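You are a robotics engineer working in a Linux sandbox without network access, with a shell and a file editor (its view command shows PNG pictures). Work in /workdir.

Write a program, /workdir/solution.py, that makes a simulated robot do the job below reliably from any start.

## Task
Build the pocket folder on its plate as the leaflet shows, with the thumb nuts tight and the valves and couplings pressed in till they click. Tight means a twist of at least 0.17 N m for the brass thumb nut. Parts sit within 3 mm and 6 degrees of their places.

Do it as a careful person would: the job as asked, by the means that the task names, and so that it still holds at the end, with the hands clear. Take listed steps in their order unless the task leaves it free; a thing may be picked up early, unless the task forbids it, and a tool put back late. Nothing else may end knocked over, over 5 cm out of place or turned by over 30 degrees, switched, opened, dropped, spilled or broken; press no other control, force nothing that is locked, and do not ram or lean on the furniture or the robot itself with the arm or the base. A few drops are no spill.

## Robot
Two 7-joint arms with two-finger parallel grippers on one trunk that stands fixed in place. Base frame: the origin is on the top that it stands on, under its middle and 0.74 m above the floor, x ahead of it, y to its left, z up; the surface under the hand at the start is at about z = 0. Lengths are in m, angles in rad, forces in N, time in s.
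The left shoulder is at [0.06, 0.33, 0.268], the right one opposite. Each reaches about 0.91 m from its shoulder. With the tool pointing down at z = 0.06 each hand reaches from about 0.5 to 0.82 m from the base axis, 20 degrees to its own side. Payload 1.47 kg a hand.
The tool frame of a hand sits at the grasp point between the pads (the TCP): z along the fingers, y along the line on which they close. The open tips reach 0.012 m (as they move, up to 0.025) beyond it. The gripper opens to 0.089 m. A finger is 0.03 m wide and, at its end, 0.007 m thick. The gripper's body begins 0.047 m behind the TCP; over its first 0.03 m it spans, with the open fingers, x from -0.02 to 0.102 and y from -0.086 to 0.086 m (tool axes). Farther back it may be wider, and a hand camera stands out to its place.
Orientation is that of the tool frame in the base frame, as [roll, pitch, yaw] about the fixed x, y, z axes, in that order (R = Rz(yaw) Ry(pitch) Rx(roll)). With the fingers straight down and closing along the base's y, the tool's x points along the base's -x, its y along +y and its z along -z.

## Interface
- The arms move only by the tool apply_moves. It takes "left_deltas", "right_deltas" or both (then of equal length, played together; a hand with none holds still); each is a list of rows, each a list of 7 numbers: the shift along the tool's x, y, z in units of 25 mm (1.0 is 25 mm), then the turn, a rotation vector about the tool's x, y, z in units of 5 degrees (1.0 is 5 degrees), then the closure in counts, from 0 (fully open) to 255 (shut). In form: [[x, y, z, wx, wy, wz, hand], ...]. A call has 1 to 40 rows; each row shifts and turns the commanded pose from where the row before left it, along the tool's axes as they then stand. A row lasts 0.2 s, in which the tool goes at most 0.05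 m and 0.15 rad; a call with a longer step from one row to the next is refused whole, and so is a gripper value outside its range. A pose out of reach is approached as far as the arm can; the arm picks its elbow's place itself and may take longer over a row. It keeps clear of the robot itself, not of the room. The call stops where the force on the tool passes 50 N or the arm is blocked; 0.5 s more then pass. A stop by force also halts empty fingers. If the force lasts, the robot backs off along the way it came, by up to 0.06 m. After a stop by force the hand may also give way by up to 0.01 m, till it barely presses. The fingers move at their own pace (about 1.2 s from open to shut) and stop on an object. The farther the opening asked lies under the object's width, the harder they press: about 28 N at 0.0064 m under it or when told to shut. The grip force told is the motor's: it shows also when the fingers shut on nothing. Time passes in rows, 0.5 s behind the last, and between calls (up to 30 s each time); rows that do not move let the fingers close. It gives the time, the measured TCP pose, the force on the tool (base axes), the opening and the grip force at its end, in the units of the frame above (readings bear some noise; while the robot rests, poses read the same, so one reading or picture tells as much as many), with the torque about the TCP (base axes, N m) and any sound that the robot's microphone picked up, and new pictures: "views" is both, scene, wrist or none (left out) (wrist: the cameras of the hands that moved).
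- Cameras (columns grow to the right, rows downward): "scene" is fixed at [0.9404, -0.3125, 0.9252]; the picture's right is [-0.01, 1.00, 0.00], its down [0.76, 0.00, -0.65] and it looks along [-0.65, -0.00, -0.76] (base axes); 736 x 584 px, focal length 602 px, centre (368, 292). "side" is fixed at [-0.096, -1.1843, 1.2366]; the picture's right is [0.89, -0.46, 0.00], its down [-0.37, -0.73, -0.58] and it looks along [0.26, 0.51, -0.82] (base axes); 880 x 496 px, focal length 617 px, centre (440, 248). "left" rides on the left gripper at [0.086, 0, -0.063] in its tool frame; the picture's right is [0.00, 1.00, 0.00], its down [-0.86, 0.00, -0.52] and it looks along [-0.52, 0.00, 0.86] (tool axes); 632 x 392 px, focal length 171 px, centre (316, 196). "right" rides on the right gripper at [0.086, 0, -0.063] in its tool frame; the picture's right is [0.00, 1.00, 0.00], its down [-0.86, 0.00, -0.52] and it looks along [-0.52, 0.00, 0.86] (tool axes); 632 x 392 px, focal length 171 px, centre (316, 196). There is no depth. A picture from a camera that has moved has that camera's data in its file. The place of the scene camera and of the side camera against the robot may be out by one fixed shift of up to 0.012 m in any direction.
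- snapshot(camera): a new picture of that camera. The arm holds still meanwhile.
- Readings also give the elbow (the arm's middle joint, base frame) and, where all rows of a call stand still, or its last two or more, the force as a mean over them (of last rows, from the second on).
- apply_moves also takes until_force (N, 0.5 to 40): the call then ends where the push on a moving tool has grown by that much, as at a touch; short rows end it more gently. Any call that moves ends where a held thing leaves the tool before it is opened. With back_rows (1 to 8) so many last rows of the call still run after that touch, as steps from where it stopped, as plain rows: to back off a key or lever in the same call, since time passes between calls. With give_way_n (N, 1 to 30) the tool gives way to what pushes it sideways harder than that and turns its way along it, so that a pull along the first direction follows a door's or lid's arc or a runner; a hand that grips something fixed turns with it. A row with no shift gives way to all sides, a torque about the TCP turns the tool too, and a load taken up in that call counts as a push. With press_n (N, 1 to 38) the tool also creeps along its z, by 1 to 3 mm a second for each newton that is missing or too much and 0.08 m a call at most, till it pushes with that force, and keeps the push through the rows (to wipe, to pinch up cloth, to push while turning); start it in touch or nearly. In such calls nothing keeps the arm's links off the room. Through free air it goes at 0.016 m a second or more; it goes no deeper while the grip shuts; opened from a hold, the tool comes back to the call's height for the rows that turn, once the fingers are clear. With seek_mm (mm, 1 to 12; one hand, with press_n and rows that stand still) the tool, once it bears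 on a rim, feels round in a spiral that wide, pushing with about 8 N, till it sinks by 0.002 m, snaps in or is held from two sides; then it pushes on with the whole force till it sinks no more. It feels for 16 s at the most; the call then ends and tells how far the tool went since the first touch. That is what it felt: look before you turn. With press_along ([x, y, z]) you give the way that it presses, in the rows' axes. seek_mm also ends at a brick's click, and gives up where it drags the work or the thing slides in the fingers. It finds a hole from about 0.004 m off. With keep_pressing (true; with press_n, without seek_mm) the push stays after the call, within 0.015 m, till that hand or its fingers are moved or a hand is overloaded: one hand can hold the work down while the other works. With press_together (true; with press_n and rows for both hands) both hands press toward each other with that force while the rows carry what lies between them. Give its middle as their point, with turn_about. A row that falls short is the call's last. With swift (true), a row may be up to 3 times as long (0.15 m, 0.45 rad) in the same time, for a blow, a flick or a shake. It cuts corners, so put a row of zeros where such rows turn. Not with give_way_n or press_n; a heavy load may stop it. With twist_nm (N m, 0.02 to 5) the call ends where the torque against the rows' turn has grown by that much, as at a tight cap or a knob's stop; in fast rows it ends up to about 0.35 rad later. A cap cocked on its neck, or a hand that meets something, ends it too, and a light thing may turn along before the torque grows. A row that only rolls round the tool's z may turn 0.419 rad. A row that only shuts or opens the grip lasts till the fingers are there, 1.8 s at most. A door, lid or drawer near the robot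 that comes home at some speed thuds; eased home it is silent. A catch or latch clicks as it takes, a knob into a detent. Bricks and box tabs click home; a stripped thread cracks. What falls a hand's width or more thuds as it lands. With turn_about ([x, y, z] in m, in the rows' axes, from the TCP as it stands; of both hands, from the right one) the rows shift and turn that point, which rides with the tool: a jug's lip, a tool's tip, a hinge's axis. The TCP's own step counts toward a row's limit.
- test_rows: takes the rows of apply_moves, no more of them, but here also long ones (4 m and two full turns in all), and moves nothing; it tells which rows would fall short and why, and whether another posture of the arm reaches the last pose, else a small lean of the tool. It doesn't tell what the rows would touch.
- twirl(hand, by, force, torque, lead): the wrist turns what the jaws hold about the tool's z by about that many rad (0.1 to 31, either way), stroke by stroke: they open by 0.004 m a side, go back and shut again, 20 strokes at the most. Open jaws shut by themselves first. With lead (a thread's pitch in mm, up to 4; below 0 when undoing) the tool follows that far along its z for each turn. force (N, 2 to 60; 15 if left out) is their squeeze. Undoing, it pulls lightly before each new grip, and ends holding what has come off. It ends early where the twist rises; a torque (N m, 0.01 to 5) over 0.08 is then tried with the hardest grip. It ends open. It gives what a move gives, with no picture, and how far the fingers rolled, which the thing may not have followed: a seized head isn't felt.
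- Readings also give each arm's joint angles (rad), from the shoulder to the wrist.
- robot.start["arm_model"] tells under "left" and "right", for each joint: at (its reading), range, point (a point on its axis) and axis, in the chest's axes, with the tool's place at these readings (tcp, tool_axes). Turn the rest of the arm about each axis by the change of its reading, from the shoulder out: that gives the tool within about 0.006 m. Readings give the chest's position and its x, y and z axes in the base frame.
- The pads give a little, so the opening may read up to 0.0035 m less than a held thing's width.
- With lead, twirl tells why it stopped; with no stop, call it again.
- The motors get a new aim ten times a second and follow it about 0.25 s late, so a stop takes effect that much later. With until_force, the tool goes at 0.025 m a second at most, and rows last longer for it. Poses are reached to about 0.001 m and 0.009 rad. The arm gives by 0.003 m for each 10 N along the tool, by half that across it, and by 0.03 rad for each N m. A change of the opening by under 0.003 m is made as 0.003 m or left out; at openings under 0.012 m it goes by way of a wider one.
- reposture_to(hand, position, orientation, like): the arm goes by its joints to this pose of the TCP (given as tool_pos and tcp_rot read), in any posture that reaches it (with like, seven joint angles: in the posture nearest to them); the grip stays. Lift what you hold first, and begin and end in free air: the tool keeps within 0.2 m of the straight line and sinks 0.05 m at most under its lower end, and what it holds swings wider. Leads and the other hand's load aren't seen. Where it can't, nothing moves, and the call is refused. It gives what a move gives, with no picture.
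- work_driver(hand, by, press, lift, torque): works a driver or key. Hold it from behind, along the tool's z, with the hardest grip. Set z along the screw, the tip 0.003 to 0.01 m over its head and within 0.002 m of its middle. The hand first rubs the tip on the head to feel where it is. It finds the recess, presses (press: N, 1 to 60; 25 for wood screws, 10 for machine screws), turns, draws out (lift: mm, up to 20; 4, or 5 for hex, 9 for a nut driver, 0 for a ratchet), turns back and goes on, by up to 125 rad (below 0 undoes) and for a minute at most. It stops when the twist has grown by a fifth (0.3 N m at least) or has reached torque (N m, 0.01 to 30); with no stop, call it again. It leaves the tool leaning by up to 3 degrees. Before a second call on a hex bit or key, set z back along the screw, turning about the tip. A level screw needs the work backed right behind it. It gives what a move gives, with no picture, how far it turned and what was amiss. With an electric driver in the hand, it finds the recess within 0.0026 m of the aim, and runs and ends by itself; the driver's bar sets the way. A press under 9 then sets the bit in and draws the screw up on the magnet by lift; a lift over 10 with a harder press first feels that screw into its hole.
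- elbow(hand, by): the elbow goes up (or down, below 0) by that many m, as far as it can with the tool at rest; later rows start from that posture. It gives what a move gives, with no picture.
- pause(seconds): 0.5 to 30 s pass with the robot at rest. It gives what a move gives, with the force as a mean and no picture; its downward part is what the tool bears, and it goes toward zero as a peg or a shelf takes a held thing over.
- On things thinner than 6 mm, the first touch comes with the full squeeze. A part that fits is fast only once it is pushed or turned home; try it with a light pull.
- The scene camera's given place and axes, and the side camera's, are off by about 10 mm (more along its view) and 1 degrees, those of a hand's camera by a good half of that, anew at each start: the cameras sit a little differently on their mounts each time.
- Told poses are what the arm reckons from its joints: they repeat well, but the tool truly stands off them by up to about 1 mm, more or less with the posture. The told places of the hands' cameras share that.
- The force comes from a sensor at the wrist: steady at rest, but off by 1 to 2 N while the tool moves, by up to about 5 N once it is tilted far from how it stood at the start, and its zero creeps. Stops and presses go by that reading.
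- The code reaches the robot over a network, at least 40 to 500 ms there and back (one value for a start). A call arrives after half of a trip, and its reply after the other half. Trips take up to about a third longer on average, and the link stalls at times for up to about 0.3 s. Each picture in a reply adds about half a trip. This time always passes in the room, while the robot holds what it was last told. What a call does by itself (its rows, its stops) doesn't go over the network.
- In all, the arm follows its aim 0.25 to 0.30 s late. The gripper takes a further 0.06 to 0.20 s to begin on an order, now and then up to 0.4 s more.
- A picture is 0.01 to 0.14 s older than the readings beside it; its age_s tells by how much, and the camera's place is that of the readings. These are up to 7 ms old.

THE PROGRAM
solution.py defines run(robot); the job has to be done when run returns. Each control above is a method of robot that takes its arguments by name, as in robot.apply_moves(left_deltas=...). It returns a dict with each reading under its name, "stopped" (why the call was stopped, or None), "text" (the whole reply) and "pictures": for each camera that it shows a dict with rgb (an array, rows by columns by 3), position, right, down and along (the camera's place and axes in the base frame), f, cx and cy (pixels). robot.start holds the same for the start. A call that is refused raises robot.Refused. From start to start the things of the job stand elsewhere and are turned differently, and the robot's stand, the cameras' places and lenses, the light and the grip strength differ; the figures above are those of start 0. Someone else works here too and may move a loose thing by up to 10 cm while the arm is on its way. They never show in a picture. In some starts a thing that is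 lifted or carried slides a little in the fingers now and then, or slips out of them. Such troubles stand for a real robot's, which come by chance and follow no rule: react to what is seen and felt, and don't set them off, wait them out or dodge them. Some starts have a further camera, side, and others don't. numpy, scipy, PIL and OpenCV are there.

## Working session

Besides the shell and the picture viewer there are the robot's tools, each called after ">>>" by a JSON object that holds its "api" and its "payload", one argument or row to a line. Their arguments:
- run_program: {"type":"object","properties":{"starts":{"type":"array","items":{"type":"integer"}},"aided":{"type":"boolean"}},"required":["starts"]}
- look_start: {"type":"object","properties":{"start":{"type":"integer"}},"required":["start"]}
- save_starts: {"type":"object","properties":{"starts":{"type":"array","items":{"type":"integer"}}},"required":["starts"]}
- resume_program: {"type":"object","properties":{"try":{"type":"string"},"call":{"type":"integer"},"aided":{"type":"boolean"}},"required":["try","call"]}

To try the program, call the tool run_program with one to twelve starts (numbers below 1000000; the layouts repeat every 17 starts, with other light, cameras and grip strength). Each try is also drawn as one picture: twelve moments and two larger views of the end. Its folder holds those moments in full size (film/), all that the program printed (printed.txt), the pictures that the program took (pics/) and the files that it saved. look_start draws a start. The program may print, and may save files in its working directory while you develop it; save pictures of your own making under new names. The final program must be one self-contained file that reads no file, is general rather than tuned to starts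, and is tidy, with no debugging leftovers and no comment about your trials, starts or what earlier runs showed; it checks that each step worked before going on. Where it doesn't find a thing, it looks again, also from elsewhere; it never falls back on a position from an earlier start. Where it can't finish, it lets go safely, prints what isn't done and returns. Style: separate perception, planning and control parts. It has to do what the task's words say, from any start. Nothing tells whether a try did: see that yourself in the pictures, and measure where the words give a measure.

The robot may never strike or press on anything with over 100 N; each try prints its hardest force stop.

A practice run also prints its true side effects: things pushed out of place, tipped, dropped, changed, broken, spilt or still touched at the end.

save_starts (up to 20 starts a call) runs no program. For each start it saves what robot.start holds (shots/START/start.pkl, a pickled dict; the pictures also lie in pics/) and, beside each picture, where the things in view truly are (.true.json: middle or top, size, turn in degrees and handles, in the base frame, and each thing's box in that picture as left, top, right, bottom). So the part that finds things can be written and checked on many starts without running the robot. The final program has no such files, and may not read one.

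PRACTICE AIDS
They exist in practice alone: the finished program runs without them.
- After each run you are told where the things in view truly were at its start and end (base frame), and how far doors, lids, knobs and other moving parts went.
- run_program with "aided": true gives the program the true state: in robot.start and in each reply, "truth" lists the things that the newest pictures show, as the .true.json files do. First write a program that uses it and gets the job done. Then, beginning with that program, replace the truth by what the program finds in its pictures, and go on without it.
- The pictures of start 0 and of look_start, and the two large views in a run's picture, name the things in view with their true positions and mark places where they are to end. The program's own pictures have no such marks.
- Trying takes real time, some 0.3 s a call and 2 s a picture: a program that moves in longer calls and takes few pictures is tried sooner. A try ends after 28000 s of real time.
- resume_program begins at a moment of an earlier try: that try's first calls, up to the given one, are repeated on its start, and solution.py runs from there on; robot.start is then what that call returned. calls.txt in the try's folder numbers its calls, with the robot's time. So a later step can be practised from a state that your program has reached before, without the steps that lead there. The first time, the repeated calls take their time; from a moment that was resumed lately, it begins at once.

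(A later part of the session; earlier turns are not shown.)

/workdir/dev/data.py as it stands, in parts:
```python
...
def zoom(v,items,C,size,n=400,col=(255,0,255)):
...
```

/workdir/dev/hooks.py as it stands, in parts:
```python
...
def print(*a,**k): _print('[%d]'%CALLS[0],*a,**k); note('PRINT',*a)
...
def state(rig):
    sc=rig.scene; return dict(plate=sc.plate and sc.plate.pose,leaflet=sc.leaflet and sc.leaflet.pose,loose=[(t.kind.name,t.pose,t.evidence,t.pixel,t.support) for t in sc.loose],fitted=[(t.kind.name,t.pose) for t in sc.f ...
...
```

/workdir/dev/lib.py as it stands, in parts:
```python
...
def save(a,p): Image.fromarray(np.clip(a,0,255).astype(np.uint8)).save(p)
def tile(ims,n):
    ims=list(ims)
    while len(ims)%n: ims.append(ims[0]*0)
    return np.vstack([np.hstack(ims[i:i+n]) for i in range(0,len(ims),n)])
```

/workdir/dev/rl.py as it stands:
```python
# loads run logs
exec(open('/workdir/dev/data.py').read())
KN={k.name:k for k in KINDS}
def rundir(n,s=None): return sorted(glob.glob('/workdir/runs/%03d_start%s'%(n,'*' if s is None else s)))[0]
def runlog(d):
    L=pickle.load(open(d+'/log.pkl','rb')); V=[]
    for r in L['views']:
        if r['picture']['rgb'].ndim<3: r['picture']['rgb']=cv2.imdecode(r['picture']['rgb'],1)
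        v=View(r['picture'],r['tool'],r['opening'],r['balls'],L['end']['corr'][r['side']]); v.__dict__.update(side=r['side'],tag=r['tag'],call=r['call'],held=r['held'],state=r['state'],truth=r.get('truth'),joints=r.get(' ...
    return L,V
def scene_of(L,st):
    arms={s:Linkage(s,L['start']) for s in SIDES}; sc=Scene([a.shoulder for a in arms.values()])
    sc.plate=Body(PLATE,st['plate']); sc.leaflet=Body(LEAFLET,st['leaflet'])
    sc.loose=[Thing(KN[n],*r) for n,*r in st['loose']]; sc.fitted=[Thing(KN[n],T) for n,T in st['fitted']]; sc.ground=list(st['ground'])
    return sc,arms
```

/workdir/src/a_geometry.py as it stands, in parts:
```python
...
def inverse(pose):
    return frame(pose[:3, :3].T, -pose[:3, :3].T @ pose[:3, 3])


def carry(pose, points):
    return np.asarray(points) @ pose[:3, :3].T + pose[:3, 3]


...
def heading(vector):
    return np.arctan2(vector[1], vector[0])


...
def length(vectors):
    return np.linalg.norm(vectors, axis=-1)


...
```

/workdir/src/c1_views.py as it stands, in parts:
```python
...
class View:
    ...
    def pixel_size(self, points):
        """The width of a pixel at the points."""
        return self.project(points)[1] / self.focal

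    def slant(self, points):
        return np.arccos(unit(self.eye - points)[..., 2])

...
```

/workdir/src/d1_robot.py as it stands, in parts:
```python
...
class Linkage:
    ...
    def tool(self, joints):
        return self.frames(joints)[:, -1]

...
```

>>> {"api": "run_program", "payload": {
  "starts": [43,44,45,46,47,48,49,50]
}}

```text
start 43: the program ran to its end; ended at 428 s after 212 calls; force stops 0; side effects: pf valve0 is still touched; picture: runs/023_start43/film.png
truly, at the start (base frame, m): pocket template middle [0.386, 0.405, 0.013], turned -171.0 degrees; long folding bar middle [0.232, 0.389, 0.014], turned 68.0 degrees; air cylinder middle [0.118, 0.035, 0.015], turned 32.0 degrees; short folding bar middle [0.528, 0.566, 0.014], turned -76.0 degrees; air cylinder middle [0.32, -0.203, 0.015], turned -174.0 degrees; short folding bar middle [0.131, 0.23, 0.014], turned 124.0 degrees; air cylinder middle [0.095, -0.133, 0.015], turned 20.0 degrees; long folding bar middle [0.047, 0.515, 0.014], turned -24.0 degrees; air cylinder middle [0.346, -0.293, 0.015], turned 109.0 degrees; air manifold middle [0.333, 0.581, 0.011], turned -11.0 degrees; brass thumb nut middle [0.545, -0.087, 0.007], turned -18.0 degrees; throttle valve middle [0.26, -0.228, 0.007], turned 69.0 degrees; brass thumb nut middle [0.29, -0.391, 0.007], turned -87.0 degrees; throttle valve middle [0.365, -0.476, 0.007], turned -76.0 degrees; brass thumb nut middle [0.177, -0.126, 0.007], turned 94.0 degrees; throttle valve middle [0.512, -0.336, 0.007], turned -33.0 degrees
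truly, at the end (base frame, m): pocket template middle [0.386, 0.405, 0.013], turned -171.0 degrees; long folding bar middle [0.232, 0.389, 0.014], turned 68.0 degrees; air cylinder middle [0.118, 0.035, 0.015], turned 32.0 degrees; short folding bar middle [0.528, 0.566, 0.014], turned -76.0 degrees; air cylinder middle [0.356, 0.219, 0.029], turned 4.0 degrees; short folding bar middle [0.131, 0.23, 0.014], turned 124.0 degrees; long folding bar middle [0.359, 0.181, 0.028], turned 3.0 degrees; air cylinder middle [0.346, -0.293, 0.015], turned 109.0 degrees; air manifold middle [0.333, 0.581, 0.011], turned -11.0 degrees; brass thumb nut middle [0.545, -0.087, 0.007], turned -18.0 degrees; throttle valve middle [0.357, 0.217, 0.099], turned -41.0 degrees; brass thumb nut middle [0.29, -0.391, 0.007], turned -87.0 degrees; throttle valve middle [0.365, -0.476, 0.007], turned -76.0 degrees; throttle valve middle [0.512, -0.336, 0.007], turned -33.0 degrees; brass thumb nut middle [0.228, -0.415, 0.007], turned 24.0 degrees; throttle valve middle [0.294, -0.1, 0.007], turned -112.0 degrees
[94] long bar: the left arm found no way
[171] valve: it lies otherwise than it seemed
[182] valve: it lies otherwise than it seemed
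[192] valve: it lies otherwise than it seemed
[212] valve: it has slid too far in the fingers
[212] SKIP v0 the valve can't be laid down
[212] ost recent call last):
  File "<string>", line 73, in job
  File "/workdir/src/f_fitter.py", line 25, in fit
    self.recover(setback)
    ~~~~~~~~~~~~^^^^^^^^^
  File "/workdir/src/f_fitter.py", line 199, in recover
    self._put_away(hand)
    ~~~~~~~~~~~~~~^^^^^^
  File "/workdir/src/f_fitter.py", line 215, in _put_away
    raise Hopeless(f"the {hand.held.kind.name} can't be laid down")
<run_path>.Hopeless: the valve can't be laid down

During handling of the above exception, another exception occurred:

Traceback (most recent call last):
  File "<string>", line 63, in run
  File "<string>", line 75, in job
  File "/workdir/src/f_fitter.py", line 199, in recover
    self._put_away(hand)
    ~~~~~~~~~~~~~~^^^^^^
  File "/workdir/src/f_fitter.py", line 215, in _put_away
    raise Hopeless(f"the {hand.held.kind.name} can't be laid down")
<run_path>.Hopeless: the valve can't be laid down

[212] fitted 2, clock 427 cpu 88 real 529 views 39

start 44: the program ran to its end; ended at 340 s after 160 calls; force stops 0; side effects: pf bar0 is still touched; picture: runs/023_start44/film.png
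truly, at the start (base frame, m): pocket template middle [0.466, 0.436, 0.013], turned 157.0 degrees; long folding bar middle [0.263, 0.385, 0.014], turned -53.0 degrees; air cylinder middle [0.354, -0.361, 0.015], turned -177.0 degrees; short folding bar middle [0.339, 0.599, 0.014], turned 114.0 degrees; air cylinder middle [0.054, -0.12, 0.015], turned -132.0 degrees; short folding bar middle [0.027, 0.142, 0.014], turned -23.0 degrees; air cylinder middle [0.105, -0.202, 0.015], turned 76.0 degrees; long folding bar middle [0.125, 0.462, 0.014], turned -143.0 degrees; air cylinder middle [0.228, -0.264, 0.015], turned -153.0 degrees; air manifold middle [0.24, 0.573, 0.011], turned 121.0 degrees; brass thumb nut middle [0.47, -0.036, 0.007], turned -164.0 degrees; throttle valve middle [0.474, -0.16, 0.007], turned 40.0 degrees; brass thumb nut middle [0.238, -0.129, 0.007], turned 3.0 degrees; throttle valve middle [0.375, -0.096, 0.007], turned -178.0 degrees; brass thumb nut middle [0.471, -0.091, 0.007], turned 174.0 degrees; throttle valve middle [0.175, -0.41, 0.007], turned -66.0 degrees
truly, at the end (base frame, m): pocket template middle [0.466, 0.436, 0.013], turned 157.0 degrees; long folding bar middle [0.332, 0.324, 0.105], turned -59.0 degrees; air cylinder middle [0.354, -0.361, 0.015], turned -177.0 degrees; short folding bar middle [0.339, 0.599, 0.014], turned 114.0 degrees; air cylinder middle [0.054, -0.12, 0.015], turned -132.0 degrees; short folding bar middle [0.027, 0.142, 0.014], turned -23.0 degrees; air cylinder middle [0.105, -0.202, 0.015], turned 76.0 degrees; long folding bar middle [0.125, 0.462, 0.014], turned -143.0 degrees; air cylinder middle [0.228, -0.264, 0.015], turned -153.0 degrees; air manifold middle [0.24, 0.573, 0.011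], turned 121.0 degrees; brass thumb nut middle [0.47, -0.036, 0.007], turned -164.0 degrees; throttle valve middle [0.474, -0.16, 0.007], turned 40.0 degrees; brass thumb nut middle [0.238, -0.129, 0.007], turned 3.0 degrees; throttle valve middle [0.375, -0.096, 0.007], turned -178.0 degrees; brass thumb nut middle [0.471, -0.091, 0.007], turned 174.0 degrees; throttle valve middle [0.175, -0.41, 0.007], turned -66.0 degrees
[125] long bar: the left arm found no way
[146] SKIP b0 the long bar can't be laid down
[160] cent call last):
  File "<string>", line 73, in job
  File "/workdir/src/f_fitter.py", line 25, in fit
    self.recover(setback)
    ~~~~~~~~~~~~^^^^^^^^^
  File "/workdir/src/f_fitter.py", line 199, in recover
    self._put_away(hand)
    ~~~~~~~~~~~~~~^^^^^^
  File "/workdir/src/f_fitter.py", line 215, in _put_away
    raise Hopeless(f"the {hand.held.kind.name} can't be laid down")
<run_path>.Hopeless: the long bar can't be laid down

During handling of the above exception, another exception occurred:

Traceback (most recent call last):
  File "<string>", line 63, in run
  File "<string>", line 75, in job
  File "/workdir/src/f_fitter.py", line 199, in recover
    self._put_away(hand)
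    ~~~~~~~~~~~~~~^^^^^^
  File "/workdir/src/f_fitter.py", line 215, in _put_away
    raise Hopeless(f"the {hand.held.kind.name} can't be laid down")
<run_path>.Hopeless: the long bar can't be laid down

[160] fitted 0, clock 315 cpu 75 real 429 views 27

start 45: the program ran to its end; ended at 784 s after 365 calls; force stops 0; side effects: pf manifold is still touched; pf red is still touched; picture: runs/023_start45/film.png
truly, at the start (base frame, m): pocket template middle [0.463, 0.461, 0.013], turned 3.0 degrees; long folding bar middle [0.18, 0.505, 0.014], turned 96.0 degrees; air cylinder middle [0.118, 0.217, 0.015], turned 87.0 degrees; short folding bar middle [0.267, 0.563, 0.014], turned 134.0 degrees; air cylinder middle [0.097, -0.158, 0.015], turned 72.0 degrees; short folding bar middle [0.148, 0.384, 0.014], turned -67.0 degrees; air cylinder middle [0.489, -0.221, 0.015], turned 77.0 degrees; long folding bar middle [0.356, 0.471, 0.014], turned 83.0 degrees; air cylinder middle [0.076, 0.085, 0.015], turned -175.0 degrees; air manifold middle [0.18, 0.7, 0.011], turned -36.0 degrees; brass thumb nut middle [0.362, 0.001, 0.007], turned -14.0 degrees; throttle valve middle [0.136, -0.068, 0.007], turned -150.0 degrees; brass thumb nut middle [0.28, -0.035, 0.007], turned -170.0 degrees; throttle valve middle [0.191, -0.189, 0.007], turned 71.0 degrees; brass thumb nut middle [0.366, -0.143, 0.007], turned -86.0 degrees; throttle valve middle [0.517, 0.163, 0.007], turned -16.0 degrees
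truly, at the end (base frame, m): pocket template middle [0.463, 0.461, 0.013], turned 3.0 degrees; long folding bar middle [0.18, 0.505, 0.014], turned 96.0 degrees; air cylinder middle [0.118, 0.217, 0.015], turned 87.0 degrees; short folding bar middle [0.267, 0.563, 0.014], turned 134.0 degrees; air cylinder middle [0.011, -0.176, 0.044], turned -60.0 degrees; short folding bar middle [0.148, 0.384, 0.014], turned -67.0 degrees; air cylinder middle [0.489, -0.221, 0.015], turned 77.0 degrees; long folding bar middle [0.357, 0.28, 0.028], turned 3.0 degrees; air cylinder middle [0.076, 0.085, 0.015], turned -175.0 degrees; air manifold middle [0.437, 0.202, 0.082], turned -86.0 degrees; brass thumb nut middle [0.362, 0.001, 0.007], turned -14.0 degrees; throttle valve middle [0.136, -0.068, 0.007], turned -150.0 degrees; brass thumb nut middle [0.28, -0.035, 0.007], turned -170.0 degrees; throttle valve middle [0.042, -0.162, 0.007], turned -58.0 degrees; brass thumb nut middle [0.366, -0.143, 0.007], turned -86.0 degrees; throttle valve middle [0.517, 0.163, 0.007], turned -16.0 degrees
[168] valve: it doesn't go into its place
[189] valve: it lies otherwise than it seemed
[200] valve: it lies otherwise than it seemed
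[210] valve: the left arm found no way
[229] valve: the left arm found no way
[241] valve: the left arm found no way
[249] valve: the right arm found no way
[261] valve: the right hand met something on its way
[272] valve: it lies otherwise than it seemed
[276] SKIP v0 the valve could not be fitted
[364] red coupling: it doesn't go into its place
[365] SKIP r the red coupling can't be laid down
[365] l last):
  File "<string>", line 73, in job
  File "/workdir/src/f_fitter.py", line 25, in fit
    self.recover(setback)
    ~~~~~~~~~~~~^^^^^^^^^
  File "/workdir/src/f_fitter.py", line 199, in recover
    self._put_away(hand)
    ~~~~~~~~~~~~~~^^^^^^
  File "/workdir/src/f_fitter.py", line 215, in _put_away
    raise Hopeless(f"the {hand.held.kind.name} can't be laid down")
<run_path>.Hopeless: the red coupling can't be laid down

During handling of the above exception, another exception occurred:

Traceback (most recent call last):
  File "<string>", line 63, in run
  File "<string>", line 75, in job
  File "/workdir/src/f_fitter.py", line 199, in recover
    self._put_away(hand)
    ~~~~~~~~~~~~~~^^^^^^
  File "/workdir/src/f_fitter.py", line 215, in _put_away
    raise Hopeless(f"the {hand.held.kind.name} can't be laid down")
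<run_path>.Hopeless: the red coupling can't be laid down

[365] fitted 3, clock 784 cpu 125 real 942 views 55

start 46: the program ran to its end; ended at 375 s after 191 calls; force stops 1, the hardest at 50 N; side effects: pf valve2 is still touched; picture: runs/023_start46/film.png
truly, at the start (base frame, m): pocket template middle [0.435, 0.56, 0.013], turned -38.0 degrees; long folding bar middle [0.018, 0.512, 0.014], turned -80.0 degrees; air cylinder middle [0.327, -0.171, 0.015], turned -8.0 degrees; short folding bar middle [0.246, 0.696, 0.014], turned 145.0 degrees; air cylinder middle [0.096, 0.0, 0.015], turned 9.0 degrees; short folding bar middle [0.119, 0.491, 0.014], turned 173.0 degrees; air cylinder middle [0.285, -0.065, 0.015], turned 86.0 degrees; long folding bar middle [0.529, 0.782, 0.014], turned 143.0 degrees; air cylinder middle [0.246, -0.181, 0.015], turned 40.0 degrees; air manifold middle [0.311, 0.815, 0.011], turned 65.0 degrees; brass thumb nut middle [0.397, -0.114, 0.007], turned 96.0 degrees; throttle valve middle [0.517, 0.058, 0.007], turned 57.0 degrees; brass thumb nut middle [0.106, 0.24, 0.007], turned 129.0 degrees; throttle valve middle [0.467, -0.125, 0.007], turned -38.0 degrees; brass thumb nut middle [0.176, -0.012, 0.007], turned -116.0 degrees; throttle valve middle [0.208, 0.03, 0.007], turned -143.0 degrees
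truly, at the end (base frame, m): pocket template middle [0.435, 0.56, 0.013], turned -38.0 degrees; long folding bar middle [0.018, 0.512, 0.014], turned -80.0 degrees; air cylinder middle [0.327, -0.171, 0.015], turned -8.0 degrees; short folding bar middle [0.246, 0.696, 0.014], turned 145.0 degrees; air cylinder middle [0.096, 0.0, 0.015], turned 9.0 degrees; short folding bar middle [0.119, 0.491, 0.014], turned 173.0 degrees; air cylinder middle [0.292, 0.069, 0.019], turned 114.0 degrees; long folding bar middle [0.358, 0.381, 0.028], turned 3.0 degrees; air cylinder middle [0.246, -0.181, 0.015], turned 40.0 degrees; air manifold middle [0.311, 0.815, 0.011], turned 65.0 degrees; brass thumb nut middle [0.397, -0.114, 0.007], turned 96.0 degrees; throttle valve middle [0.517, 0.058, 0.007], turned 57.0 degrees; brass thumb nut middle [0.106, 0.24, 0.007], turned 129.0 degrees; throttle valve middle [0.417, -0.21, 0.007], turned -121.0 degrees; brass thumb nut middle [0.176, -0.012, 0.007], turned -116.0 degrees; throttle valve middle [0.082, -0.159, 0.097], turned -94.0 degrees
[96] valve: it lies otherwise than it seemed
[114] valve: the fingers shut to 7.6 mm, not 14.0 mm
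[185] valve: it has slid too far in the fingers
[191] SKIP v0 the valve can't be laid down
[191] ost recent call last):
  File "<string>", line 73, in job
  File "/workdir/src/f_fitter.py", line 25, in fit
    self.recover(setback)
    ~~~~~~~~~~~~^^^^^^^^^
  File "/workdir/src/f_fitter.py", line 199, in recover
    self._put_away(hand)
    ~~~~~~~~~~~~~~^^^^^^
  File "/workdir/src/f_fitter.py", line 215, in _put_away
    raise Hopeless(f"the {hand.held.kind.name} can't be laid down")
<run_path>.Hopeless: the valve can't be laid down

During handling of the above exception, another exception occurred:

Traceback (most recent call last):
  File "<string>", line 63, in run
  File "<string>", line 75, in job
  File "/workdir/src/f_fitter.py", line 199, in recover
    self._put_away(hand)
    ~~~~~~~~~~~~~~^^^^^^
  File "/workdir/src/f_fitter.py", line 215, in _put_away
    raise Hopeless(f"the {hand.held.kind.name} can't be laid down")
<run_path>.Hopeless: the valve can't be laid down

[191] fitted 2, clock 375 cpu 54 real 482 views 32

start 47: the program ran to its end; ended at 941 s after 542 calls; force stops 0; side effects: pf valve2 is still touched; picture: runs/023_start47/film.png
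truly, at the start (base frame, m): pocket template middle [0.444, 0.461, 0.013], turned -86.0 degrees; long folding bar middle [0.031, 0.156, 0.014], turned 75.0 degrees; air cylinder middle [0.284, -0.212, 0.015], turned -16.0 degrees; short folding bar middle [0.283, 0.392, 0.014], turned 54.0 degrees; air cylinder middle [0.504, -0.413, 0.015], turned 111.0 degrees; short folding bar middle [0.265, 0.494, 0.014], turned -119.0 degrees; air cylinder middle [0.576, -0.247, 0.015], turned -114.0 degrees; long folding bar middle [0.464, 0.342, 0.014], turned -162.0 degrees; air cylinder middle [0.334, -0.321, 0.015], turned -87.0 degrees; air manifold middle [0.298, 0.628, 0.011], turned 170.0 degrees; brass thumb nut middle [0.125, 0.213, 0.007], turned -132.0 degrees; throttle valve middle [0.116, -0.22, 0.007], turned -119.0 degrees; brass thumb nut middle [0.301, -0.473, 0.007], turned -10.0 degrees; throttle valve middle [0.107, -0.084, 0.007], turned 8.0 degrees; brass thumb nut middle [0.221, -0.275, 0.007], turned -75.0 degrees; throttle valve middle [0.185, -0.426, 0.007], turned -102.0 degrees
truly, at the end (base frame, m): pocket template middle [0.444, 0.461, 0.013], turned -86.0 degrees; long folding bar middle [0.031, 0.156, 0.014], turned 75.0 degrees; air cylinder middle [0.284, -0.212, 0.015], turned -16.0 degrees; short folding bar middle [0.283, 0.392, 0.014], turned 54.0 degrees; air cylinder middle [0.522, 0.075, 0.015], turned -131.0 degrees; short folding bar middle [0.265, 0.494, 0.014], turned -119.0 degrees; air cylinder middle [0.576, -0.247, 0.015], turned -114.0 degrees; long folding bar middle [0.357, 0.181, 0.028], turned 3.0 degrees; air cylinder middle [0.334, -0.321, 0.015], turned -87.0 degrees; air manifold middle [0.298, 0.628, 0.011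], turned 170.0 degrees; brass thumb nut middle [0.125, 0.213, 0.007], turned -132.0 degrees; throttle valve middle [0.479, -0.402, 0.007], turned 89.0 degrees; brass thumb nut middle [0.301, -0.473, 0.007], turned -10.0 degrees; throttle valve middle [0.107, -0.084, 0.007], turned 8.0 degrees; brass thumb nut middle [0.221, -0.275, 0.007], turned -75.0 degrees; throttle valve middle [0.354, 0.22, 0.1], turned -81.0 degrees
[110] long bar: the long bar slipped out of the fingers
[215] valve: it doesn't go into its place
[269] valve: it has slid too far in the fingers
[324] valve: it doesn't go into its place
[348] valve: it lies otherwise than it seemed
[367] valve: the right arm found no way
[395] valve: the right arm found no way
[427] valve: the right arm found no way
[541] valve: it has slid too far in the fingers
[542] SKIP v0 the valve can't be laid down
[542] ost recent call last):
  File "<string>", line 73, in job
  File "/workdir/src/f_fitter.py", line 25, in fit
    self.recover(setback)
    ~~~~~~~~~~~~^^^^^^^^^
  File "/workdir/src/f_fitter.py", line 199, in recover
    self._put_away(hand)
    ~~~~~~~~~~~~~~^^^^^^
  File "/workdir/src/f_fitter.py", line 215, in _put_away
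    raise Hopeless(f"the {hand.held.kind.name} can't be laid down")
<run_path>.Hopeless: the valve can't be laid down

During handling of the above exception, another exception occurred:

Traceback (most recent call last):
  File "<string>", line 63, in run
  File "<string>", line 75, in job
  File "/workdir/src/f_fitter.py", line 199, in recover
    self._put_away(hand)
    ~~~~~~~~~~~~~~^^^^^^
  File "/workdir/src/f_fitter.py", line 215, in _put_away
    raise Hopeless(f"the {hand.held.kind.name} can't be laid down")
<run_path>.Hopeless: the valve can't be laid down

[542] fitted 2, clock 941 cpu 132 real 1142 views 73

start 48: the program ran to its end; ended at 457 s after 206 calls; force stops 1, the hardest at 50 N; side effects: pf ram2 is still touched; pf valve2 is still touched; picture: runs/023_start48/film.png
truly, at the start (base frame, m): pocket template middle [0.369, 0.479, 0.013], turned -4.0 degrees; long folding bar middle [0.261, 0.725, 0.014], turned -14.0 degrees; air cylinder middle [0.035, -0.142, 0.015], turned -31.0 degrees; short folding bar middle [0.377, 0.622, 0.014], turned -177.0 degrees; air cylinder middle [0.321, -0.119, 0.015], turned -170.0 degrees; short folding bar middle [0.231, 0.575, 0.014], turned -32.0 degrees; air cylinder middle [0.229, -0.117, 0.015], turned -140.0 degrees; long folding bar middle [0.089, 0.53, 0.014], turned -157.0 degrees; air cylinder middle [0.609, -0.071, 0.015], turned -159.0 degrees; air manifold middle [0.489, 0.608, 0.011], turned 8.0 degrees; brass thumb nut middle [0.133, 0.251, 0.007], turned -101.0 degrees; throttle valve middle [0.137, -0.082, 0.007], turned 127.0 degrees; brass thumb nut middle [0.124, -0.229, 0.007], turned 9.0 degrees; throttle valve middle [0.349, -0.23, 0.007],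 turned -141.0 degrees; brass thumb nut middle [0.295, -0.293, 0.007], turned 143.0 degrees; throttle valve middle [0.28, -0.044, 0.007], turned -68.0 degrees
truly, at the end (base frame, m): pocket template middle [0.369, 0.479, 0.013], turned -4.0 degrees; long folding bar middle [0.357, 0.28, 0.028], turned 3.0 degrees; air cylinder middle [0.035, -0.142, 0.015], turned -31.0 degrees; short folding bar middle [0.377, 0.622, 0.014], turned -177.0 degrees; air cylinder middle [0.321, -0.119, 0.015], turned -170.0 degrees; short folding bar middle [0.231, 0.575, 0.014], turned -32.0 degrees; air cylinder middle [0.356, 0.319, 0.094], turned 3.0 degrees; long folding bar middle [0.089, 0.53, 0.014], turned -157.0 degrees; air cylinder middle [0.609, -0.071, 0.015], turned -159.0 degrees; air manifold middle [0.489, 0.608, 0.011], turned 8.0 degrees; brass thumb nut middle [0.133, 0.251, 0.007], turned -101.0 degrees; throttle valve middle [0.137, -0.082, 0.007], turned 127.0 degrees; brass thumb nut middle [0.124, -0.229, 0.007], turned 9.0 degrees; throttle valve middle [0.349, -0.23, 0.007], turned -141.0 degrees; brass thumb nut middle [0.295, -0.293, 0.007], turned 143.0 degrees; throttle valve middle [0.356, 0.316, 0.121], turned -79.0 degrees
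[205] valve: the right hand met something on its way
[206] SKIP v0 the valve can't be laid down
[206] ost recent call last):
  File "<string>", line 73, in job
  File "/workdir/src/f_fitter.py", line 25, in fit
    self.recover(setback)
    ~~~~~~~~~~~~^^^^^^^^^
  File "/workdir/src/f_fitter.py", line 199, in recover
    self._put_away(hand)
    ~~~~~~~~~~~~~~^^^^^^
  File "/workdir/src/f_fitter.py", line 215, in _put_away
    raise Hopeless(f"the {hand.held.kind.name} can't be laid down")
<run_path>.Hopeless: the valve can't be laid down

During handling of the above exception, another exception occurred:

Traceback (most recent call last):
  File "<string>", line 63, in run
  File "<string>", line 75, in job
  File "/workdir/src/f_fitter.py", line 199, in recover
    self._put_away(hand)
    ~~~~~~~~~~~~~~^^^^^^
  File "/workdir/src/f_fitter.py", line 215, in _put_away
    raise Hopeless(f"the {hand.held.kind.name} can't be laid down")
<run_path>.Hopeless: the valve can't be laid down

[206] fitted 2, clock 457 cpu 75 real 559 views 38

start 49: the program ran to its end; ended at 410 s after 199 calls; force stops 0; side effects: pf valve0 is still touched; picture: runs/023_start49/film.png
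truly, at the start (base frame, m): pocket template middle [0.411, 0.444, 0.013], turned 31.0 degrees; long folding bar middle [0.238, 0.421, 0.014], turned -168.0 degrees; air cylinder middle [0.08, 0.089, 0.015], turned 140.0 degrees; short folding bar middle [0.151, 0.529, 0.014], turned 82.0 degrees; air cylinder middle [0.104, -0.057, 0.015], turned -82.0 degrees; short folding bar middle [0.419, 0.624, 0.014], turned 180.0 degrees; air cylinder middle [0.289, -0.209, 0.015], turned -9.0 degrees; long folding bar middle [0.237, 0.654, 0.014], turned -110.0 degrees; air cylinder middle [0.46, -0.295, 0.015], turned 42.0 degrees; air manifold middle [0.422, 0.571, 0.011], turned 3.0 degrees; brass thumb nut middle [0.207, -0.068, 0.007], turned -136.0 degrees; throttle valve middle [0.326, -0.094, 0.007], turned 113.0 degrees; brass thumb nut middle [0.376, -0.094, 0.007], turned -22.0 degrees; throttle valve middle [0.531, -0.157, 0.007], turned -54.0 degrees; brass thumb nut middle [0.257, -0.295, 0.007], turned 98.0 degrees; throttle valve middle [0.352, -0.159, 0.007], turned 88.0 degrees
truly, at the end (base frame, m): pocket template middle [0.411, 0.444, 0.013], turned 31.0 degrees; long folding bar middle [0.238, 0.421, 0.014], turned -168.0 degrees; air cylinder middle [0.08, 0.089, 0.015], turned 140.0 degrees; short folding bar middle [0.151, 0.529, 0.014], turned 82.0 degrees; air cylinder middle [0.104, -0.057, 0.015], turned -82.0 degrees; short folding bar middle [0.419, 0.624, 0.014], turned 180.0 degrees; air cylinder middle [0.289, -0.209, 0.015], turned -9.0 degrees; long folding bar middle [0.359, 0.231, 0.028], turned 3.0 degrees; air cylinder middle [0.357, 0.269, 0.029], turned 3.0 degrees; air manifold middle [0.422, 0.571, 0.011], turned 3.0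 degrees; brass thumb nut middle [0.207, -0.068, 0.007], turned -136.0 degrees; throttle valve middle [0.28, 0.562, 0.091], turned -1.0 degrees; brass thumb nut middle [0.376, -0.094, 0.007], turned -22.0 degrees; throttle valve middle [0.531, -0.157, 0.007], turned -54.0 degrees; brass thumb nut middle [0.257, -0.295, 0.007], turned 98.0 degrees; throttle valve middle [0.322, 0.64, 0.007], turned -91.0 degrees
[198] valve: it has slid too far in the fingers
[199] SKIP v0 the valve can't be laid down
[199] ost recent call last):
  File "<string>", line 73, in job
  File "/workdir/src/f_fitter.py", line 25, in fit
    self.recover(setback)
    ~~~~~~~~~~~~^^^^^^^^^
  File "/workdir/src/f_fitter.py", line 199, in recover
    self._put_away(hand)
    ~~~~~~~~~~~~~~^^^^^^
  File "/workdir/src/f_fitter.py", line 215, in _put_away
    raise Hopeless(f"the {hand.held.kind.name} can't be laid down")
<run_path>.Hopeless: the valve can't be laid down

During handling of the above exception, another exception occurred:

Traceback (most recent call last):
  File "<string>", line 63, in run
  File "<string>", line 75, in job
  File "/workdir/src/f_fitter.py", line 199, in recover
    self._put_away(hand)
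    ~~~~~~~~~~~~~~^^^^^^
  File "/workdir/src/f_fitter.py", line 215, in _put_away
    raise Hopeless(f"the {hand.held.kind.name} can't be laid down")
<run_path>.Hopeless: the valve can't be laid down

[199] fitted 2, clock 410 cpu 91 real 509 views 38

start 50: the program ran to its end; ended at 422 s after 201 calls; force stops 0; side effects: pf valve2 is still touched; picture: runs/023_start50/film.png
truly, at the start (base frame, m): pocket template middle [0.445, 0.446, 0.013], turned 93.0 degrees; long folding bar middle [0.173, 0.436, 0.014], turned 17.0 degrees; air cylinder middle [0.02, -0.115, 0.015], turned -90.0 degrees; short folding bar middle [0.262, 0.664, 0.014], turned -18.0 degrees; air cylinder middle [0.245, -0.156, 0.015], turned 94.0 degrees; short folding bar middle [0.091, 0.153, 0.014], turned 162.0 degrees; air cylinder middle [0.097, 0.054, 0.015], turned -147.0 degrees; long folding bar middle [0.293, 0.439, 0.014], turned -18.0 degrees; air cylinder middle [0.255, -0.335, 0.015], turned -51.0 degrees; air manifold middle [0.419, 0.624, 0.011], turned -59.0 degrees; brass thumb nut middle [0.152, -0.127, 0.007], turned 22.0 degrees; throttle valve middle [0.401, -0.302, 0.007], turned 162.0 degrees; brass thumb nut middle [0.375, -0.155, 0.007], turned 7.0 degrees; throttle valve middle [0.363, -0.235, 0.007], turned 154.0 degrees; brass thumb nut middle [0.29, -0.098, 0.007], turned -38.0 degrees; throttle valve middle [0.22, -0.244, 0.007], turned -166.0 degrees
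truly, at the end (base frame, m): pocket template middle [0.445, 0.446, 0.013], turned 93.0 degrees; long folding bar middle [0.173, 0.436, 0.014], turned 17.0 degrees; air cylinder middle [0.02, -0.115, 0.015], turned -90.0 degrees; short folding bar middle [0.262, 0.664, 0.014], turned -18.0 degrees; air cylinder middle [0.245, -0.156, 0.015], turned 94.0 degrees; short folding bar middle [0.091, 0.153, 0.014], turned 162.0 degrees; air cylinder middle [0.097, 0.054, 0.015], turned -147.0 degrees; long folding bar middle [0.358, 0.231, 0.028], turned 3.0 degrees; air cylinder middle [0.356, 0.269, 0.029], turned 3.0 degrees; air manifold middle [0.419, 0.624, 0.011], turned -59.0 degrees; brass thumb nut middle [0.152, -0.127, 0.007], turned 22.0 degrees; throttle valve middle [0.401, -0.302, 0.007], turned 162.0 degrees; brass thumb nut middle [0.375, -0.155, 0.007], turned 7.0 degrees; throttle valve middle [0.363, -0.235, 0.007], turned 154.0 degrees; brass thumb nut middle [0.29, -0.098, 0.007], turned -38.0 degrees; throttle valve middle [0.356, 0.267, 0.119], turned -33.0 degrees
[200] valve: it doesn't go into its place
[201] SKIP v0 the valve can't be laid down
[201] ost recent call last):
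  File "<string>", line 73, in job
  File "/workdir/src/f_fitter.py", line 25, in fit
    self.recover(setback)
    ~~~~~~~~~~~~^^^^^^^^^
  File "/workdir/src/f_fitter.py", line 199, in recover
    self._put_away(hand)
    ~~~~~~~~~~~~~~^^^^^^
  File "/workdir/src/f_fitter.py", line 215, in _put_away
    raise Hopeless(f"the {hand.held.kind.name} can't be laid down")
<run_path>.Hopeless: the valve can't be laid down

During handling of the above exception, another exception occurred:

Traceback (most recent call last):
  File "<string>", line 63, in run
  File "<string>", line 75, in job
  File "/workdir/src/f_fitter.py", line 199, in recover
    self._put_away(hand)
    ~~~~~~~~~~~~~~^^^^^^
  File "/workdir/src/f_fitter.py", line 215, in _put_away
    raise Hopeless(f"the {hand.held.kind.name} can't be laid down")
<run_path>.Hopeless: the valve can't be laid down

[201] fitted 2, clock 422 cpu 83 real 549 views 37
```

```bash
cd /workdir; cat > dev/lg.sh <<'E'
#!/bin/bash
# lg.sh run start fromcall tocall
awk -v a=$3 -v b=$4 '$1 ~ /^[0-9]+$/ {c=$1} c>=a && c<=b' runs/$(printf %03d $1)_start$2/log.txt | sed -e 's/<fit<job//; s/<job<run//; s/ T \[[^]]*\]//; s/; the commanded pose is now the measured one//; s/apply //; s/, /,/g' | cut -c1-${W:-170}
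E
chmod +x dev/lg.sh; dev/lg.sh 23 50 128 200
```

```text
128 291s l repos travel<arrive<_take [ 295.2 -327.1  120.5] F [-0.1,-0.2,-0.4] w 0.0424 q [1.035,1.018,0.428,0.859,-0.372,1.33,2.035]
129 293s l reach<arrive<_take [ 265.8 -327.    80.7] F [-0.3,0.1,0.0] w 0.0424
130 snap left _take<fit view 29
   # confirm True ev 0.85 sup 315 [ 0.2546 -0.3361  0.0144]
131 295s l reach<_take<fit [ 265.4 -327.5   79.4] F [-0.5,0.2,-0.2] w 0.0424
132 298s l reach<_take<fit [ 265.7 -327.4   35.1] F [-0.4,0.2,-0.3] w 0.0424
133 300s l set_opening<squeeze<grasp [ 265.7 -327.4   35.1] F [-0.5,-0.1,-0.3] w 0.03
134 301s l reach<_take<fit [ 265.7 -327.7   80. ] F [-0.5,0.3,-1.6] w 0.03
135 303s l lift<_take<fit [ 265.6 -327.2  121. ] F [-0.6,0.2,-1.7] w 0.03
136 306s l repos travel<arrive<_bring [448.8 -27.8 171.2] F [-0.6,0.2,-1.7] w 0.03 q [0.66,0.262,0.154,1.883,-0.222,1.026,1.97]
137 308s l repos travel<arrive<_bring [354.6 283.6 120.4] F [-0.5,0.1,-1.7] w 0.03 q [0.279,-0.428,-0.127,2.786,-0.082,0.785,1.847]
138 309s l reach<arrive<_bring [354.4 283.1 102.7] F [-0.5,0.3,-1.4] w 0.03
139 snap left _line_up<_install<fit view 30
   # measure_in_hand ev 0.75 (was 0.44) moved [ 0.2  0.2  1.6  0.1  0.1 -0.1]
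140 311s l reach<_line_up<_install [354.6 283.2  97.2] F [-0.6,0.2,-1.4] w 0.03
141 316s l touch<_lower<_insert [354.6 283.   51.6] F [-0.7,0.4,0.1] w 0.03 stopped in row 21 (left hand): the force on the tool changed by as much as was asked; the comm
   # _lower height 0.1 off [-0.1 -0.2  0.1  0.  -0.2  0.1]
142 317s l set_opening<let_go<_leave [354.6 283.   51.6] F [-0.5,0.2,-0.1] w 0.0372
143 319s l _leave<_install<fit [354.5 283.5  96.5] F [-0.7,0.1,-0.2] w 0.0372
144 snap left _verify<_install<fit view 31
145 320s l lift<_verify<_install [354.7 283.1 109.8] F [-0.5,0.2,-0.3] w 0.0372
   # measure_seated ev 0.73 [-0.1 -0.3 -0.  -0.  -0.   0. ]
   # measure_seated ev 0.36 [ 0.5 -0.4 -0.  -0.  -0.   0.1]
   # measure_seated ev 0.03 [ 0.8 -0.4  0.   0.   0.   0.1]
   # measure_seated ev 0.14 [ 0.   0.1  0.  -0.   0.  -0.6]
   # stands_at cylinder True
   # _plan valve right c5.6 tilt58 op12 at [ 0.219 -0.242  0.007]
146 324s l repos travel<park<use [335.2 564.4 239.2] F [-0.6,0.2,-0.1] w 0.0372 q [-0.555,-0.379,-0.134,2.379,-0.058,1.136,0.941]
147 326s l repos travel<park<use [ 59.6 699.5 380.3] F [-0.3,0.1,-0.2] w 0.0372 q [-1.344,-0.358,-0.18,1.953,-0.061,1.541,0.058]
148 327s r set_opening<_take<fit [  60.3 -700.5  380.4] F [0.2,0.1,-0.2] w 0.026
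149 329s r repos travel<arrive<_take [ 191.  -445.   301.2] F [0.2,0.4,-0.4] w 0.026 q [-1.552,-0.25,0.883,2.171,-0.052,2.168,-0.63]
150 332s r repos travel<arrive<_take [ 249.  -306.2  112.2] F [-0.1,0.7,-0.1] w 0.026 q [-2.22,0.627,1.613,2.698,0.049,1.285,-2.351]
151 333s r reach<arrive<_take [ 248.2 -306.4   59.1] F [-0.2,0.6,-0.3] w 0.026
152 snap right _take<fit view 32
   # confirm True ev 0.44 sup 114 [ 0.2188 -0.2422  0.007 ] cpu 1.8
153 337s r reach<_take<fit [ 238.9 -309.7   59.4] F [-0.4,0.9,-0.4] w 0.026
154 340s r reach<_take<fit [ 224.1 -260.9   27.8] F [-0.1,0.7,-0.3] w 0.026
155 342s r set_opening<squeeze<grasp [ 224.1 -261.    27.7] F [-0.1,0.7,-0.3] w 0.014
156 344s r reach<_take<fit [ 239.3 -310.    59.6] F [-0.2,0.6,-0.3] w 0.014
157 345s r lift<_take<fit [ 238.9 -310.2  112.5] F [-0.2,0.8,-0.5] w 0.014
158 350s r repos travel<arrive<_bring [425.9  83.  180.5] F [-0.1,0.6,-0.6] w 0.014 q [-0.279,0.728,1.073,1.765,0.169,1.075,0.454]
159 352s r repos travel<arrive<_bring [371.3 252.7 122.6] F [-0.1,0.6,-0.6] w 0.014 q [0.469,0.836,0.648,1.405,0.113,0.963,1.6]
160 353s r reach<arrive<_bring [371.  252.7 115.2] F [0.1,0.3,-0.4] w 0.014
161 snap right _line_up<_install<fit view 33
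   # measure_in_hand ev 0.31 (was 0.20) moved [ 2.6  0.   1.6 -0.  -5.7 -0.1]
   # measure_seated ev 0.70 [ 0.2  0.2 -0.1 -0.  -0.   0.1]
162 355s r reach<_line_up<_install [370.4 253.7  88.6] F [0.1,0.3,-0.5] w 0.014
163 356s r touch<_lower<_insert [371.1 254.4  80.8] F [0.0,-0.1,0.6] w 0.014 stopped in row 6 (right hand): the force on the tool changed by as much as was asked; the com
   # _lower height 8.3 off [-0.  -0.7  8.3  0.2 -0.3  0.1]
164 374s r feel_for_hole<_insert<_install [370.8 255.9  76.8] F [-2.2,1.9,6.9] w 0.014 the right tool went since the first touch: [-0.0002,0.0012,-0.0041]
165 375s r feel_for_hole<_insert<_install [371.8 253.2  76.9] F [-0.5,1.7,3.5] w 0.014
166 376s r touch<_lower<_insert [371.9 252.8  76.9] F [-0.3,0.8,0.5] w 0.014 stopped in row 2 (right hand): the force on the tool changed by as much as was asked; the com
   # _lower height 4.5 off [-1.6  0.6  4.5 -0.3 -0.4  3.1]
167 377s r push_till_click<_insert<_install [372.1 252.8  76.9] F [-0.9,-0.9,3.6] w 0.014
168 379s r push_till_click<_insert<_install [372.4 253.1  76.8] F [-1.3,-1.9,6.3] w 0.014
169 380s r push_till_click<_insert<_install [373.1 253.2  76.8] F [-0.7,-1.3,8.6] w 0.014
170 381s r push_till_click<_insert<_install [373.3 253.3  76.8] F [-1.8,-3.6,11.7] w 0.014
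171 382s r push_till_click<_insert<_install [373.7 254.   76.5] F [-1.6,-4.1,14.2] w 0.014
172 384s r push_till_click<_insert<_install [373.8 254.1  76.5] F [-2.3,-5.8,17.3] w 0.014
173 385s r push_till_click<_insert<_install [373.9 254.2  76.4] F [-3.2,-8.0,20.3] w 0.014
174 386s r push_till_click<_insert<_install [373.6 254.7  76. ] F [-4.1,-8.7,22.3] w 0.014
175 387s r push_till_click<_insert<_install [373.4 254.9  75.7] F [-5.1,-9.0,24.1] w 0.014
176 389s r push_till_click<_insert<_install [372.6 255.6  74.4] F [-5.4,-9.6,26.1] w 0.014
177 390s r push_till_click<_insert<_install [374.4 255.1  67.9] F [-1.4,-2.6,17.5] w 0.0137
178 391s r push_till_click<_insert<_install [374.9 254.7  68.2] F [-0.4,0.8,0.6] w 0.0137
179 392s r _install<fit [370.8 253.4  70.6] F [0.1,0.4,-0.5] w 0.0137
180 394s r reach<_install<fit [370.7 253.5 103.7] F [-0.1,0.5,-0.6] w 0.0137
181 snap right _line_up<_install<fit view 34
   # measure_in_hand ev 0.16 (was 0.08) moved [ 1.3  0.1 -6.1 -0.   4.2 -0.2]
   # measure_seated ev 0.70 [-0.7  1.1 -0.1 -0.  -0.   0. ]
182 395s r reach<_line_up<_install [371.5 254.1  87.7] F [0.0,0.5,-0.4] w 0.0137
183 398s r touch<_lower<_insert [371.8 254.3  69.2] F [0.0,0.6,-0.1] w 0.0137
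   # _lower height -3.5 off [-0.7 -0.  -3.5  0.1  0.7 -0.2]
184 399s r push_till_click<_insert<_install [371.7 254.2  69.2] F [0.1,0.4,-0.1] w 0.0137
185 400s r _install<fit [371.9 254.7  71.2] F [0.0,0.4,-0.5] w 0.0137
186 402s r reach<_install<fit [371.8 254.5 103. ] F [0.0,0.7,-0.6] w 0.0137
187 snap right _line_up<_install<fit view 35
   # measure_in_hand ev 0.18 (was 0.07) moved [ 1.1  0.1 -6.  -0.   4.1 -0.1]
   # measure_seated ev 0.75 [-0.  -0.2 -0.   0.  -0.  -0.1]
188 404s r reach<_line_up<_install [371.6 254.5  88.2] F [-0.1,0.6,-0.4] w 0.0137
189 406s r touch<_lower<_insert [371.2 254.6  69.7] F [0.4,0.1,-0.3] w 0.0137
   # _lower height -3.0 off [-0.3 -0.  -3.   0.1  0.6 -0.2]
190 407s r push_till_click<_insert<_install [371.6 255.1  69.2] F [0.2,0.2,2.2] w 0.0137
191 409s r push_till_click<_insert<_install [372.1 255.2  69. ] F [0.3,0.5,2.0] w 0.0137
192 410s r _install<fit [371.2 254.4  70.8] F [-0.1,0.3,-0.5] w 0.0137
193 411s r reach<_install<fit [370.8 254.6 102.4] F [-0.1,0.5,-0.5] w 0.0137
194 snap right _line_up<_install<fit view 36
   # measure_in_hand ev 0.19 (was 0.03) moved [-10.3   0.1  -0.3  -0.    8.3  -0.1]
   # measure_seated ev 0.72 [ 0.  -0.4 -0.   0.  -0.  -0.4]
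195 413s r reach<_line_up<_install [370.9 254.5  87.2] F [-0.2,0.3,-0.5] w 0.0137
196 416s r touch<_lower<_insert [370.4 254.7  69.6] F [0.5,1.3,1.0] w 0.0137
   # _lower height -3.0 off [ 0.  -0.1 -3.   0.4  0.5 -0.4]
197 417s r push_till_click<_insert<_install [370.8 254.8  69.2] F [0.2,0.0,3.0] w 0.0137
198 418s r push_till_click<_insert<_install [371.1 254.8  69.2] F [0.1,0.4,2.2] w 0.0137
199 419s r _install<fit [370.4 254.   70.9] F [0.1,0.3,-0.4] w 0.0137
200 421s r reach<_install<fit [370.1 255.4 102.8] F [0.0,0.5,-0.6] w 0.0137
PRINT valve: it doesn't go into its place
```

```bash
cd /workdir; cat > dev/t12.py <<'E'
exec(open('/workdir/dev/rl.py').read())
ims=[];ims2=[]
for s in (43,45,46,47,48,49,50):
    L,V=runlog(rundir(23,s)); n=0;m=0
    for i,v in enumerate(V):
        if v.held and v.held[0]=='valve' and '_line_up' in v.tag and n<2 and (n==0 or not '_line_up' in V[i-1].tag):
            n+=1; T=v.tool@v.held[1]; print(s,i,v.call,v.tag); 
            ims.append(np.vstack([zoom(v,it,carry(T,VALVE.shape.middle),0.06,200) for it in ([],[(VALVE.shape,T)])]))
save(tile(ims,6),'/tmp/a.png')
E
OMP_NUM_THREADS=1 python dev/t12.py
```

```text
43 38 212 _line_up<_install<fit
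45 25 124 _line_up<_install<fit
46 25 132 _line_up<_lay_down<fit
46 28 153 _line_up<_install<fit
47 34 174 _line_up<_install<fit
47 42 248 _line_up<_install<fit
48 32 154 _line_up<_lay_down<fit
48 35 174 _line_up<_install<fit
49 31 158 _line_up<_lay_down<fit
49 34 180 _line_up<_lay_down<fit
50 33 161 _line_up<_install<fit
```

View /tmp/a.png

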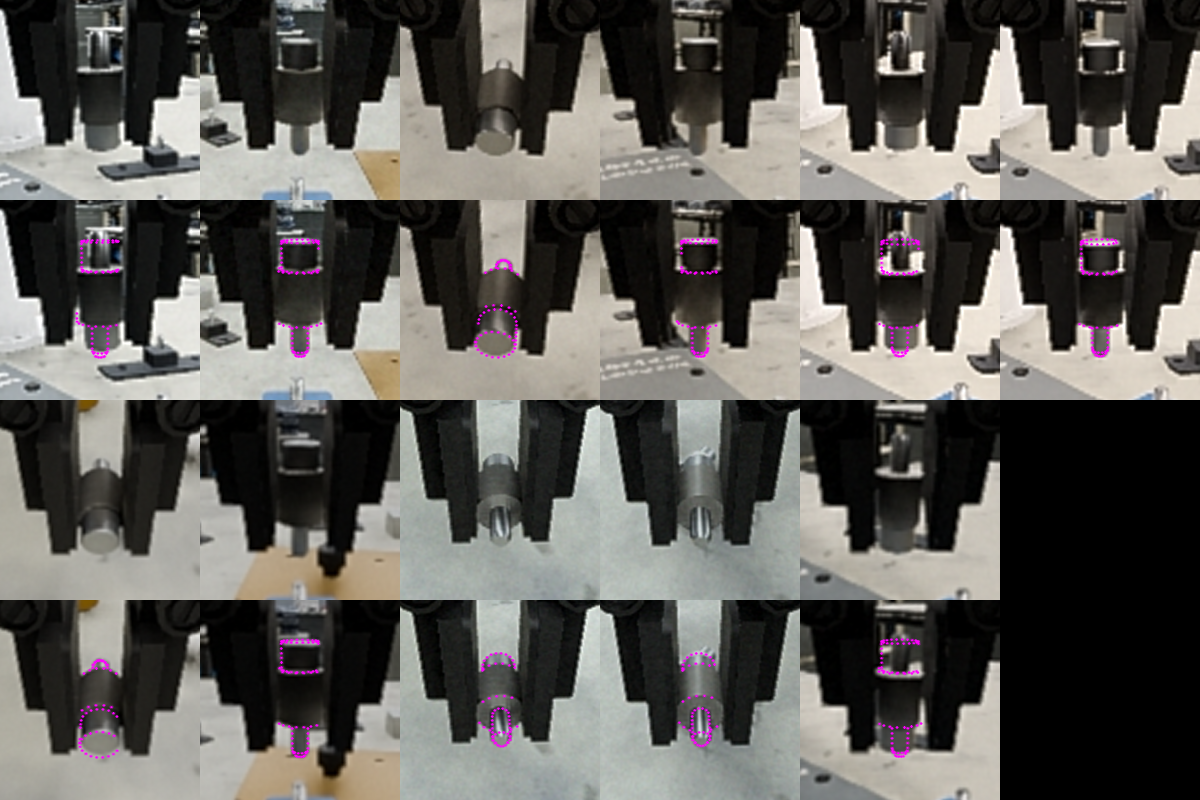

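```bash
cd /workdir; cat > dev/t12.py <<'E'
exec(open('/workdir/dev/rl.py').read())
ims=[]
for s in (43,45,46,47,48,49,50):
    L,V=runlog(rundir(23,s)); n=0
    for i,v in enumerate(V):
        if '_take' in v.tag and n<3:
            c=[(length(carry(inverse(v.tool),T[:3,3])[:2]),nm,T) for nm,T,*_ in v.state['loose'] if length(T[:3,3]-v.tool[:3,3])<0.12]
            if not c or min(c,key=lambda c:c[0])[1]!='valve': continue
            T=min(c,key=lambda c:c[0])[2]; n+=1; C=carry(T,VALVE.shape.middle); print(s,i,v.call,np.round(C,3),round(np.degrees(heading(T[:3,2]))),'px %.2f'%(v.pixel_size(C)/MM),'slant %.0f'%np.degrees(v.slant(C)))
            ims.append(np.vstack([zoom(v,it,C,0.06,160) for it in ([],[(VALVE.shape,T)])]))
save(tile(ims,8),'/tmp/a.png')
E
OMP_NUM_THREADS=1 python dev/t12.py
```

```text
43 31 171 [ 0.259 -0.228  0.007] 70 px 0.93 slant 35
43 33 182 [ 0.261 -0.226  0.007] -116 px 1.07 slant 25
43 35 192 [ 0.26  -0.228  0.007] 69 px 0.93 slant 35
45 24 115 [ 0.19  -0.19   0.007] 61 px 1.01 slant 27
45 32 189 [ 0.039 -0.161  0.007] 27 px 1.03 slant 24
45 34 200 [ 0.039 -0.16   0.007] 29 px 1.00 slant 27
46 20 96 [0.205 0.03  0.007] 18 px 1.03 slant 27
46 22 108 [ 0.468 -0.125  0.007] -49 px 1.05 slant 25
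46 24 124 [0.208 0.03  0.007] -172 px 0.90 slant 34
47 33 165 [ 0.113 -0.222  0.007] 65 px 1.11 slant 27
47 41 239 [ 0.327 -0.368  0.007] -35 px 1.11 slant 28
47 46 288 [ 0.493 -0.377  0.007] -121 px 1.11 slant 28
48 31 146 [ 0.281 -0.043  0.007] 15 px 0.90 slant 34
48 34 165 [ 0.44  -0.279  0.007] 1 px 1.03 slant 27
49 30 149 [ 0.325 -0.095  0.007] 113 px 0.84 slant 36
49 33 170 [ 0.352 -0.16   0.007] 80 px 0.84 slant 36
49 36 190 [0.237 0.639 0.007] -34 px 0.85 slant 37
50 32 152 [ 0.219 -0.242  0.007] -66 px 1.09 slant 27
```

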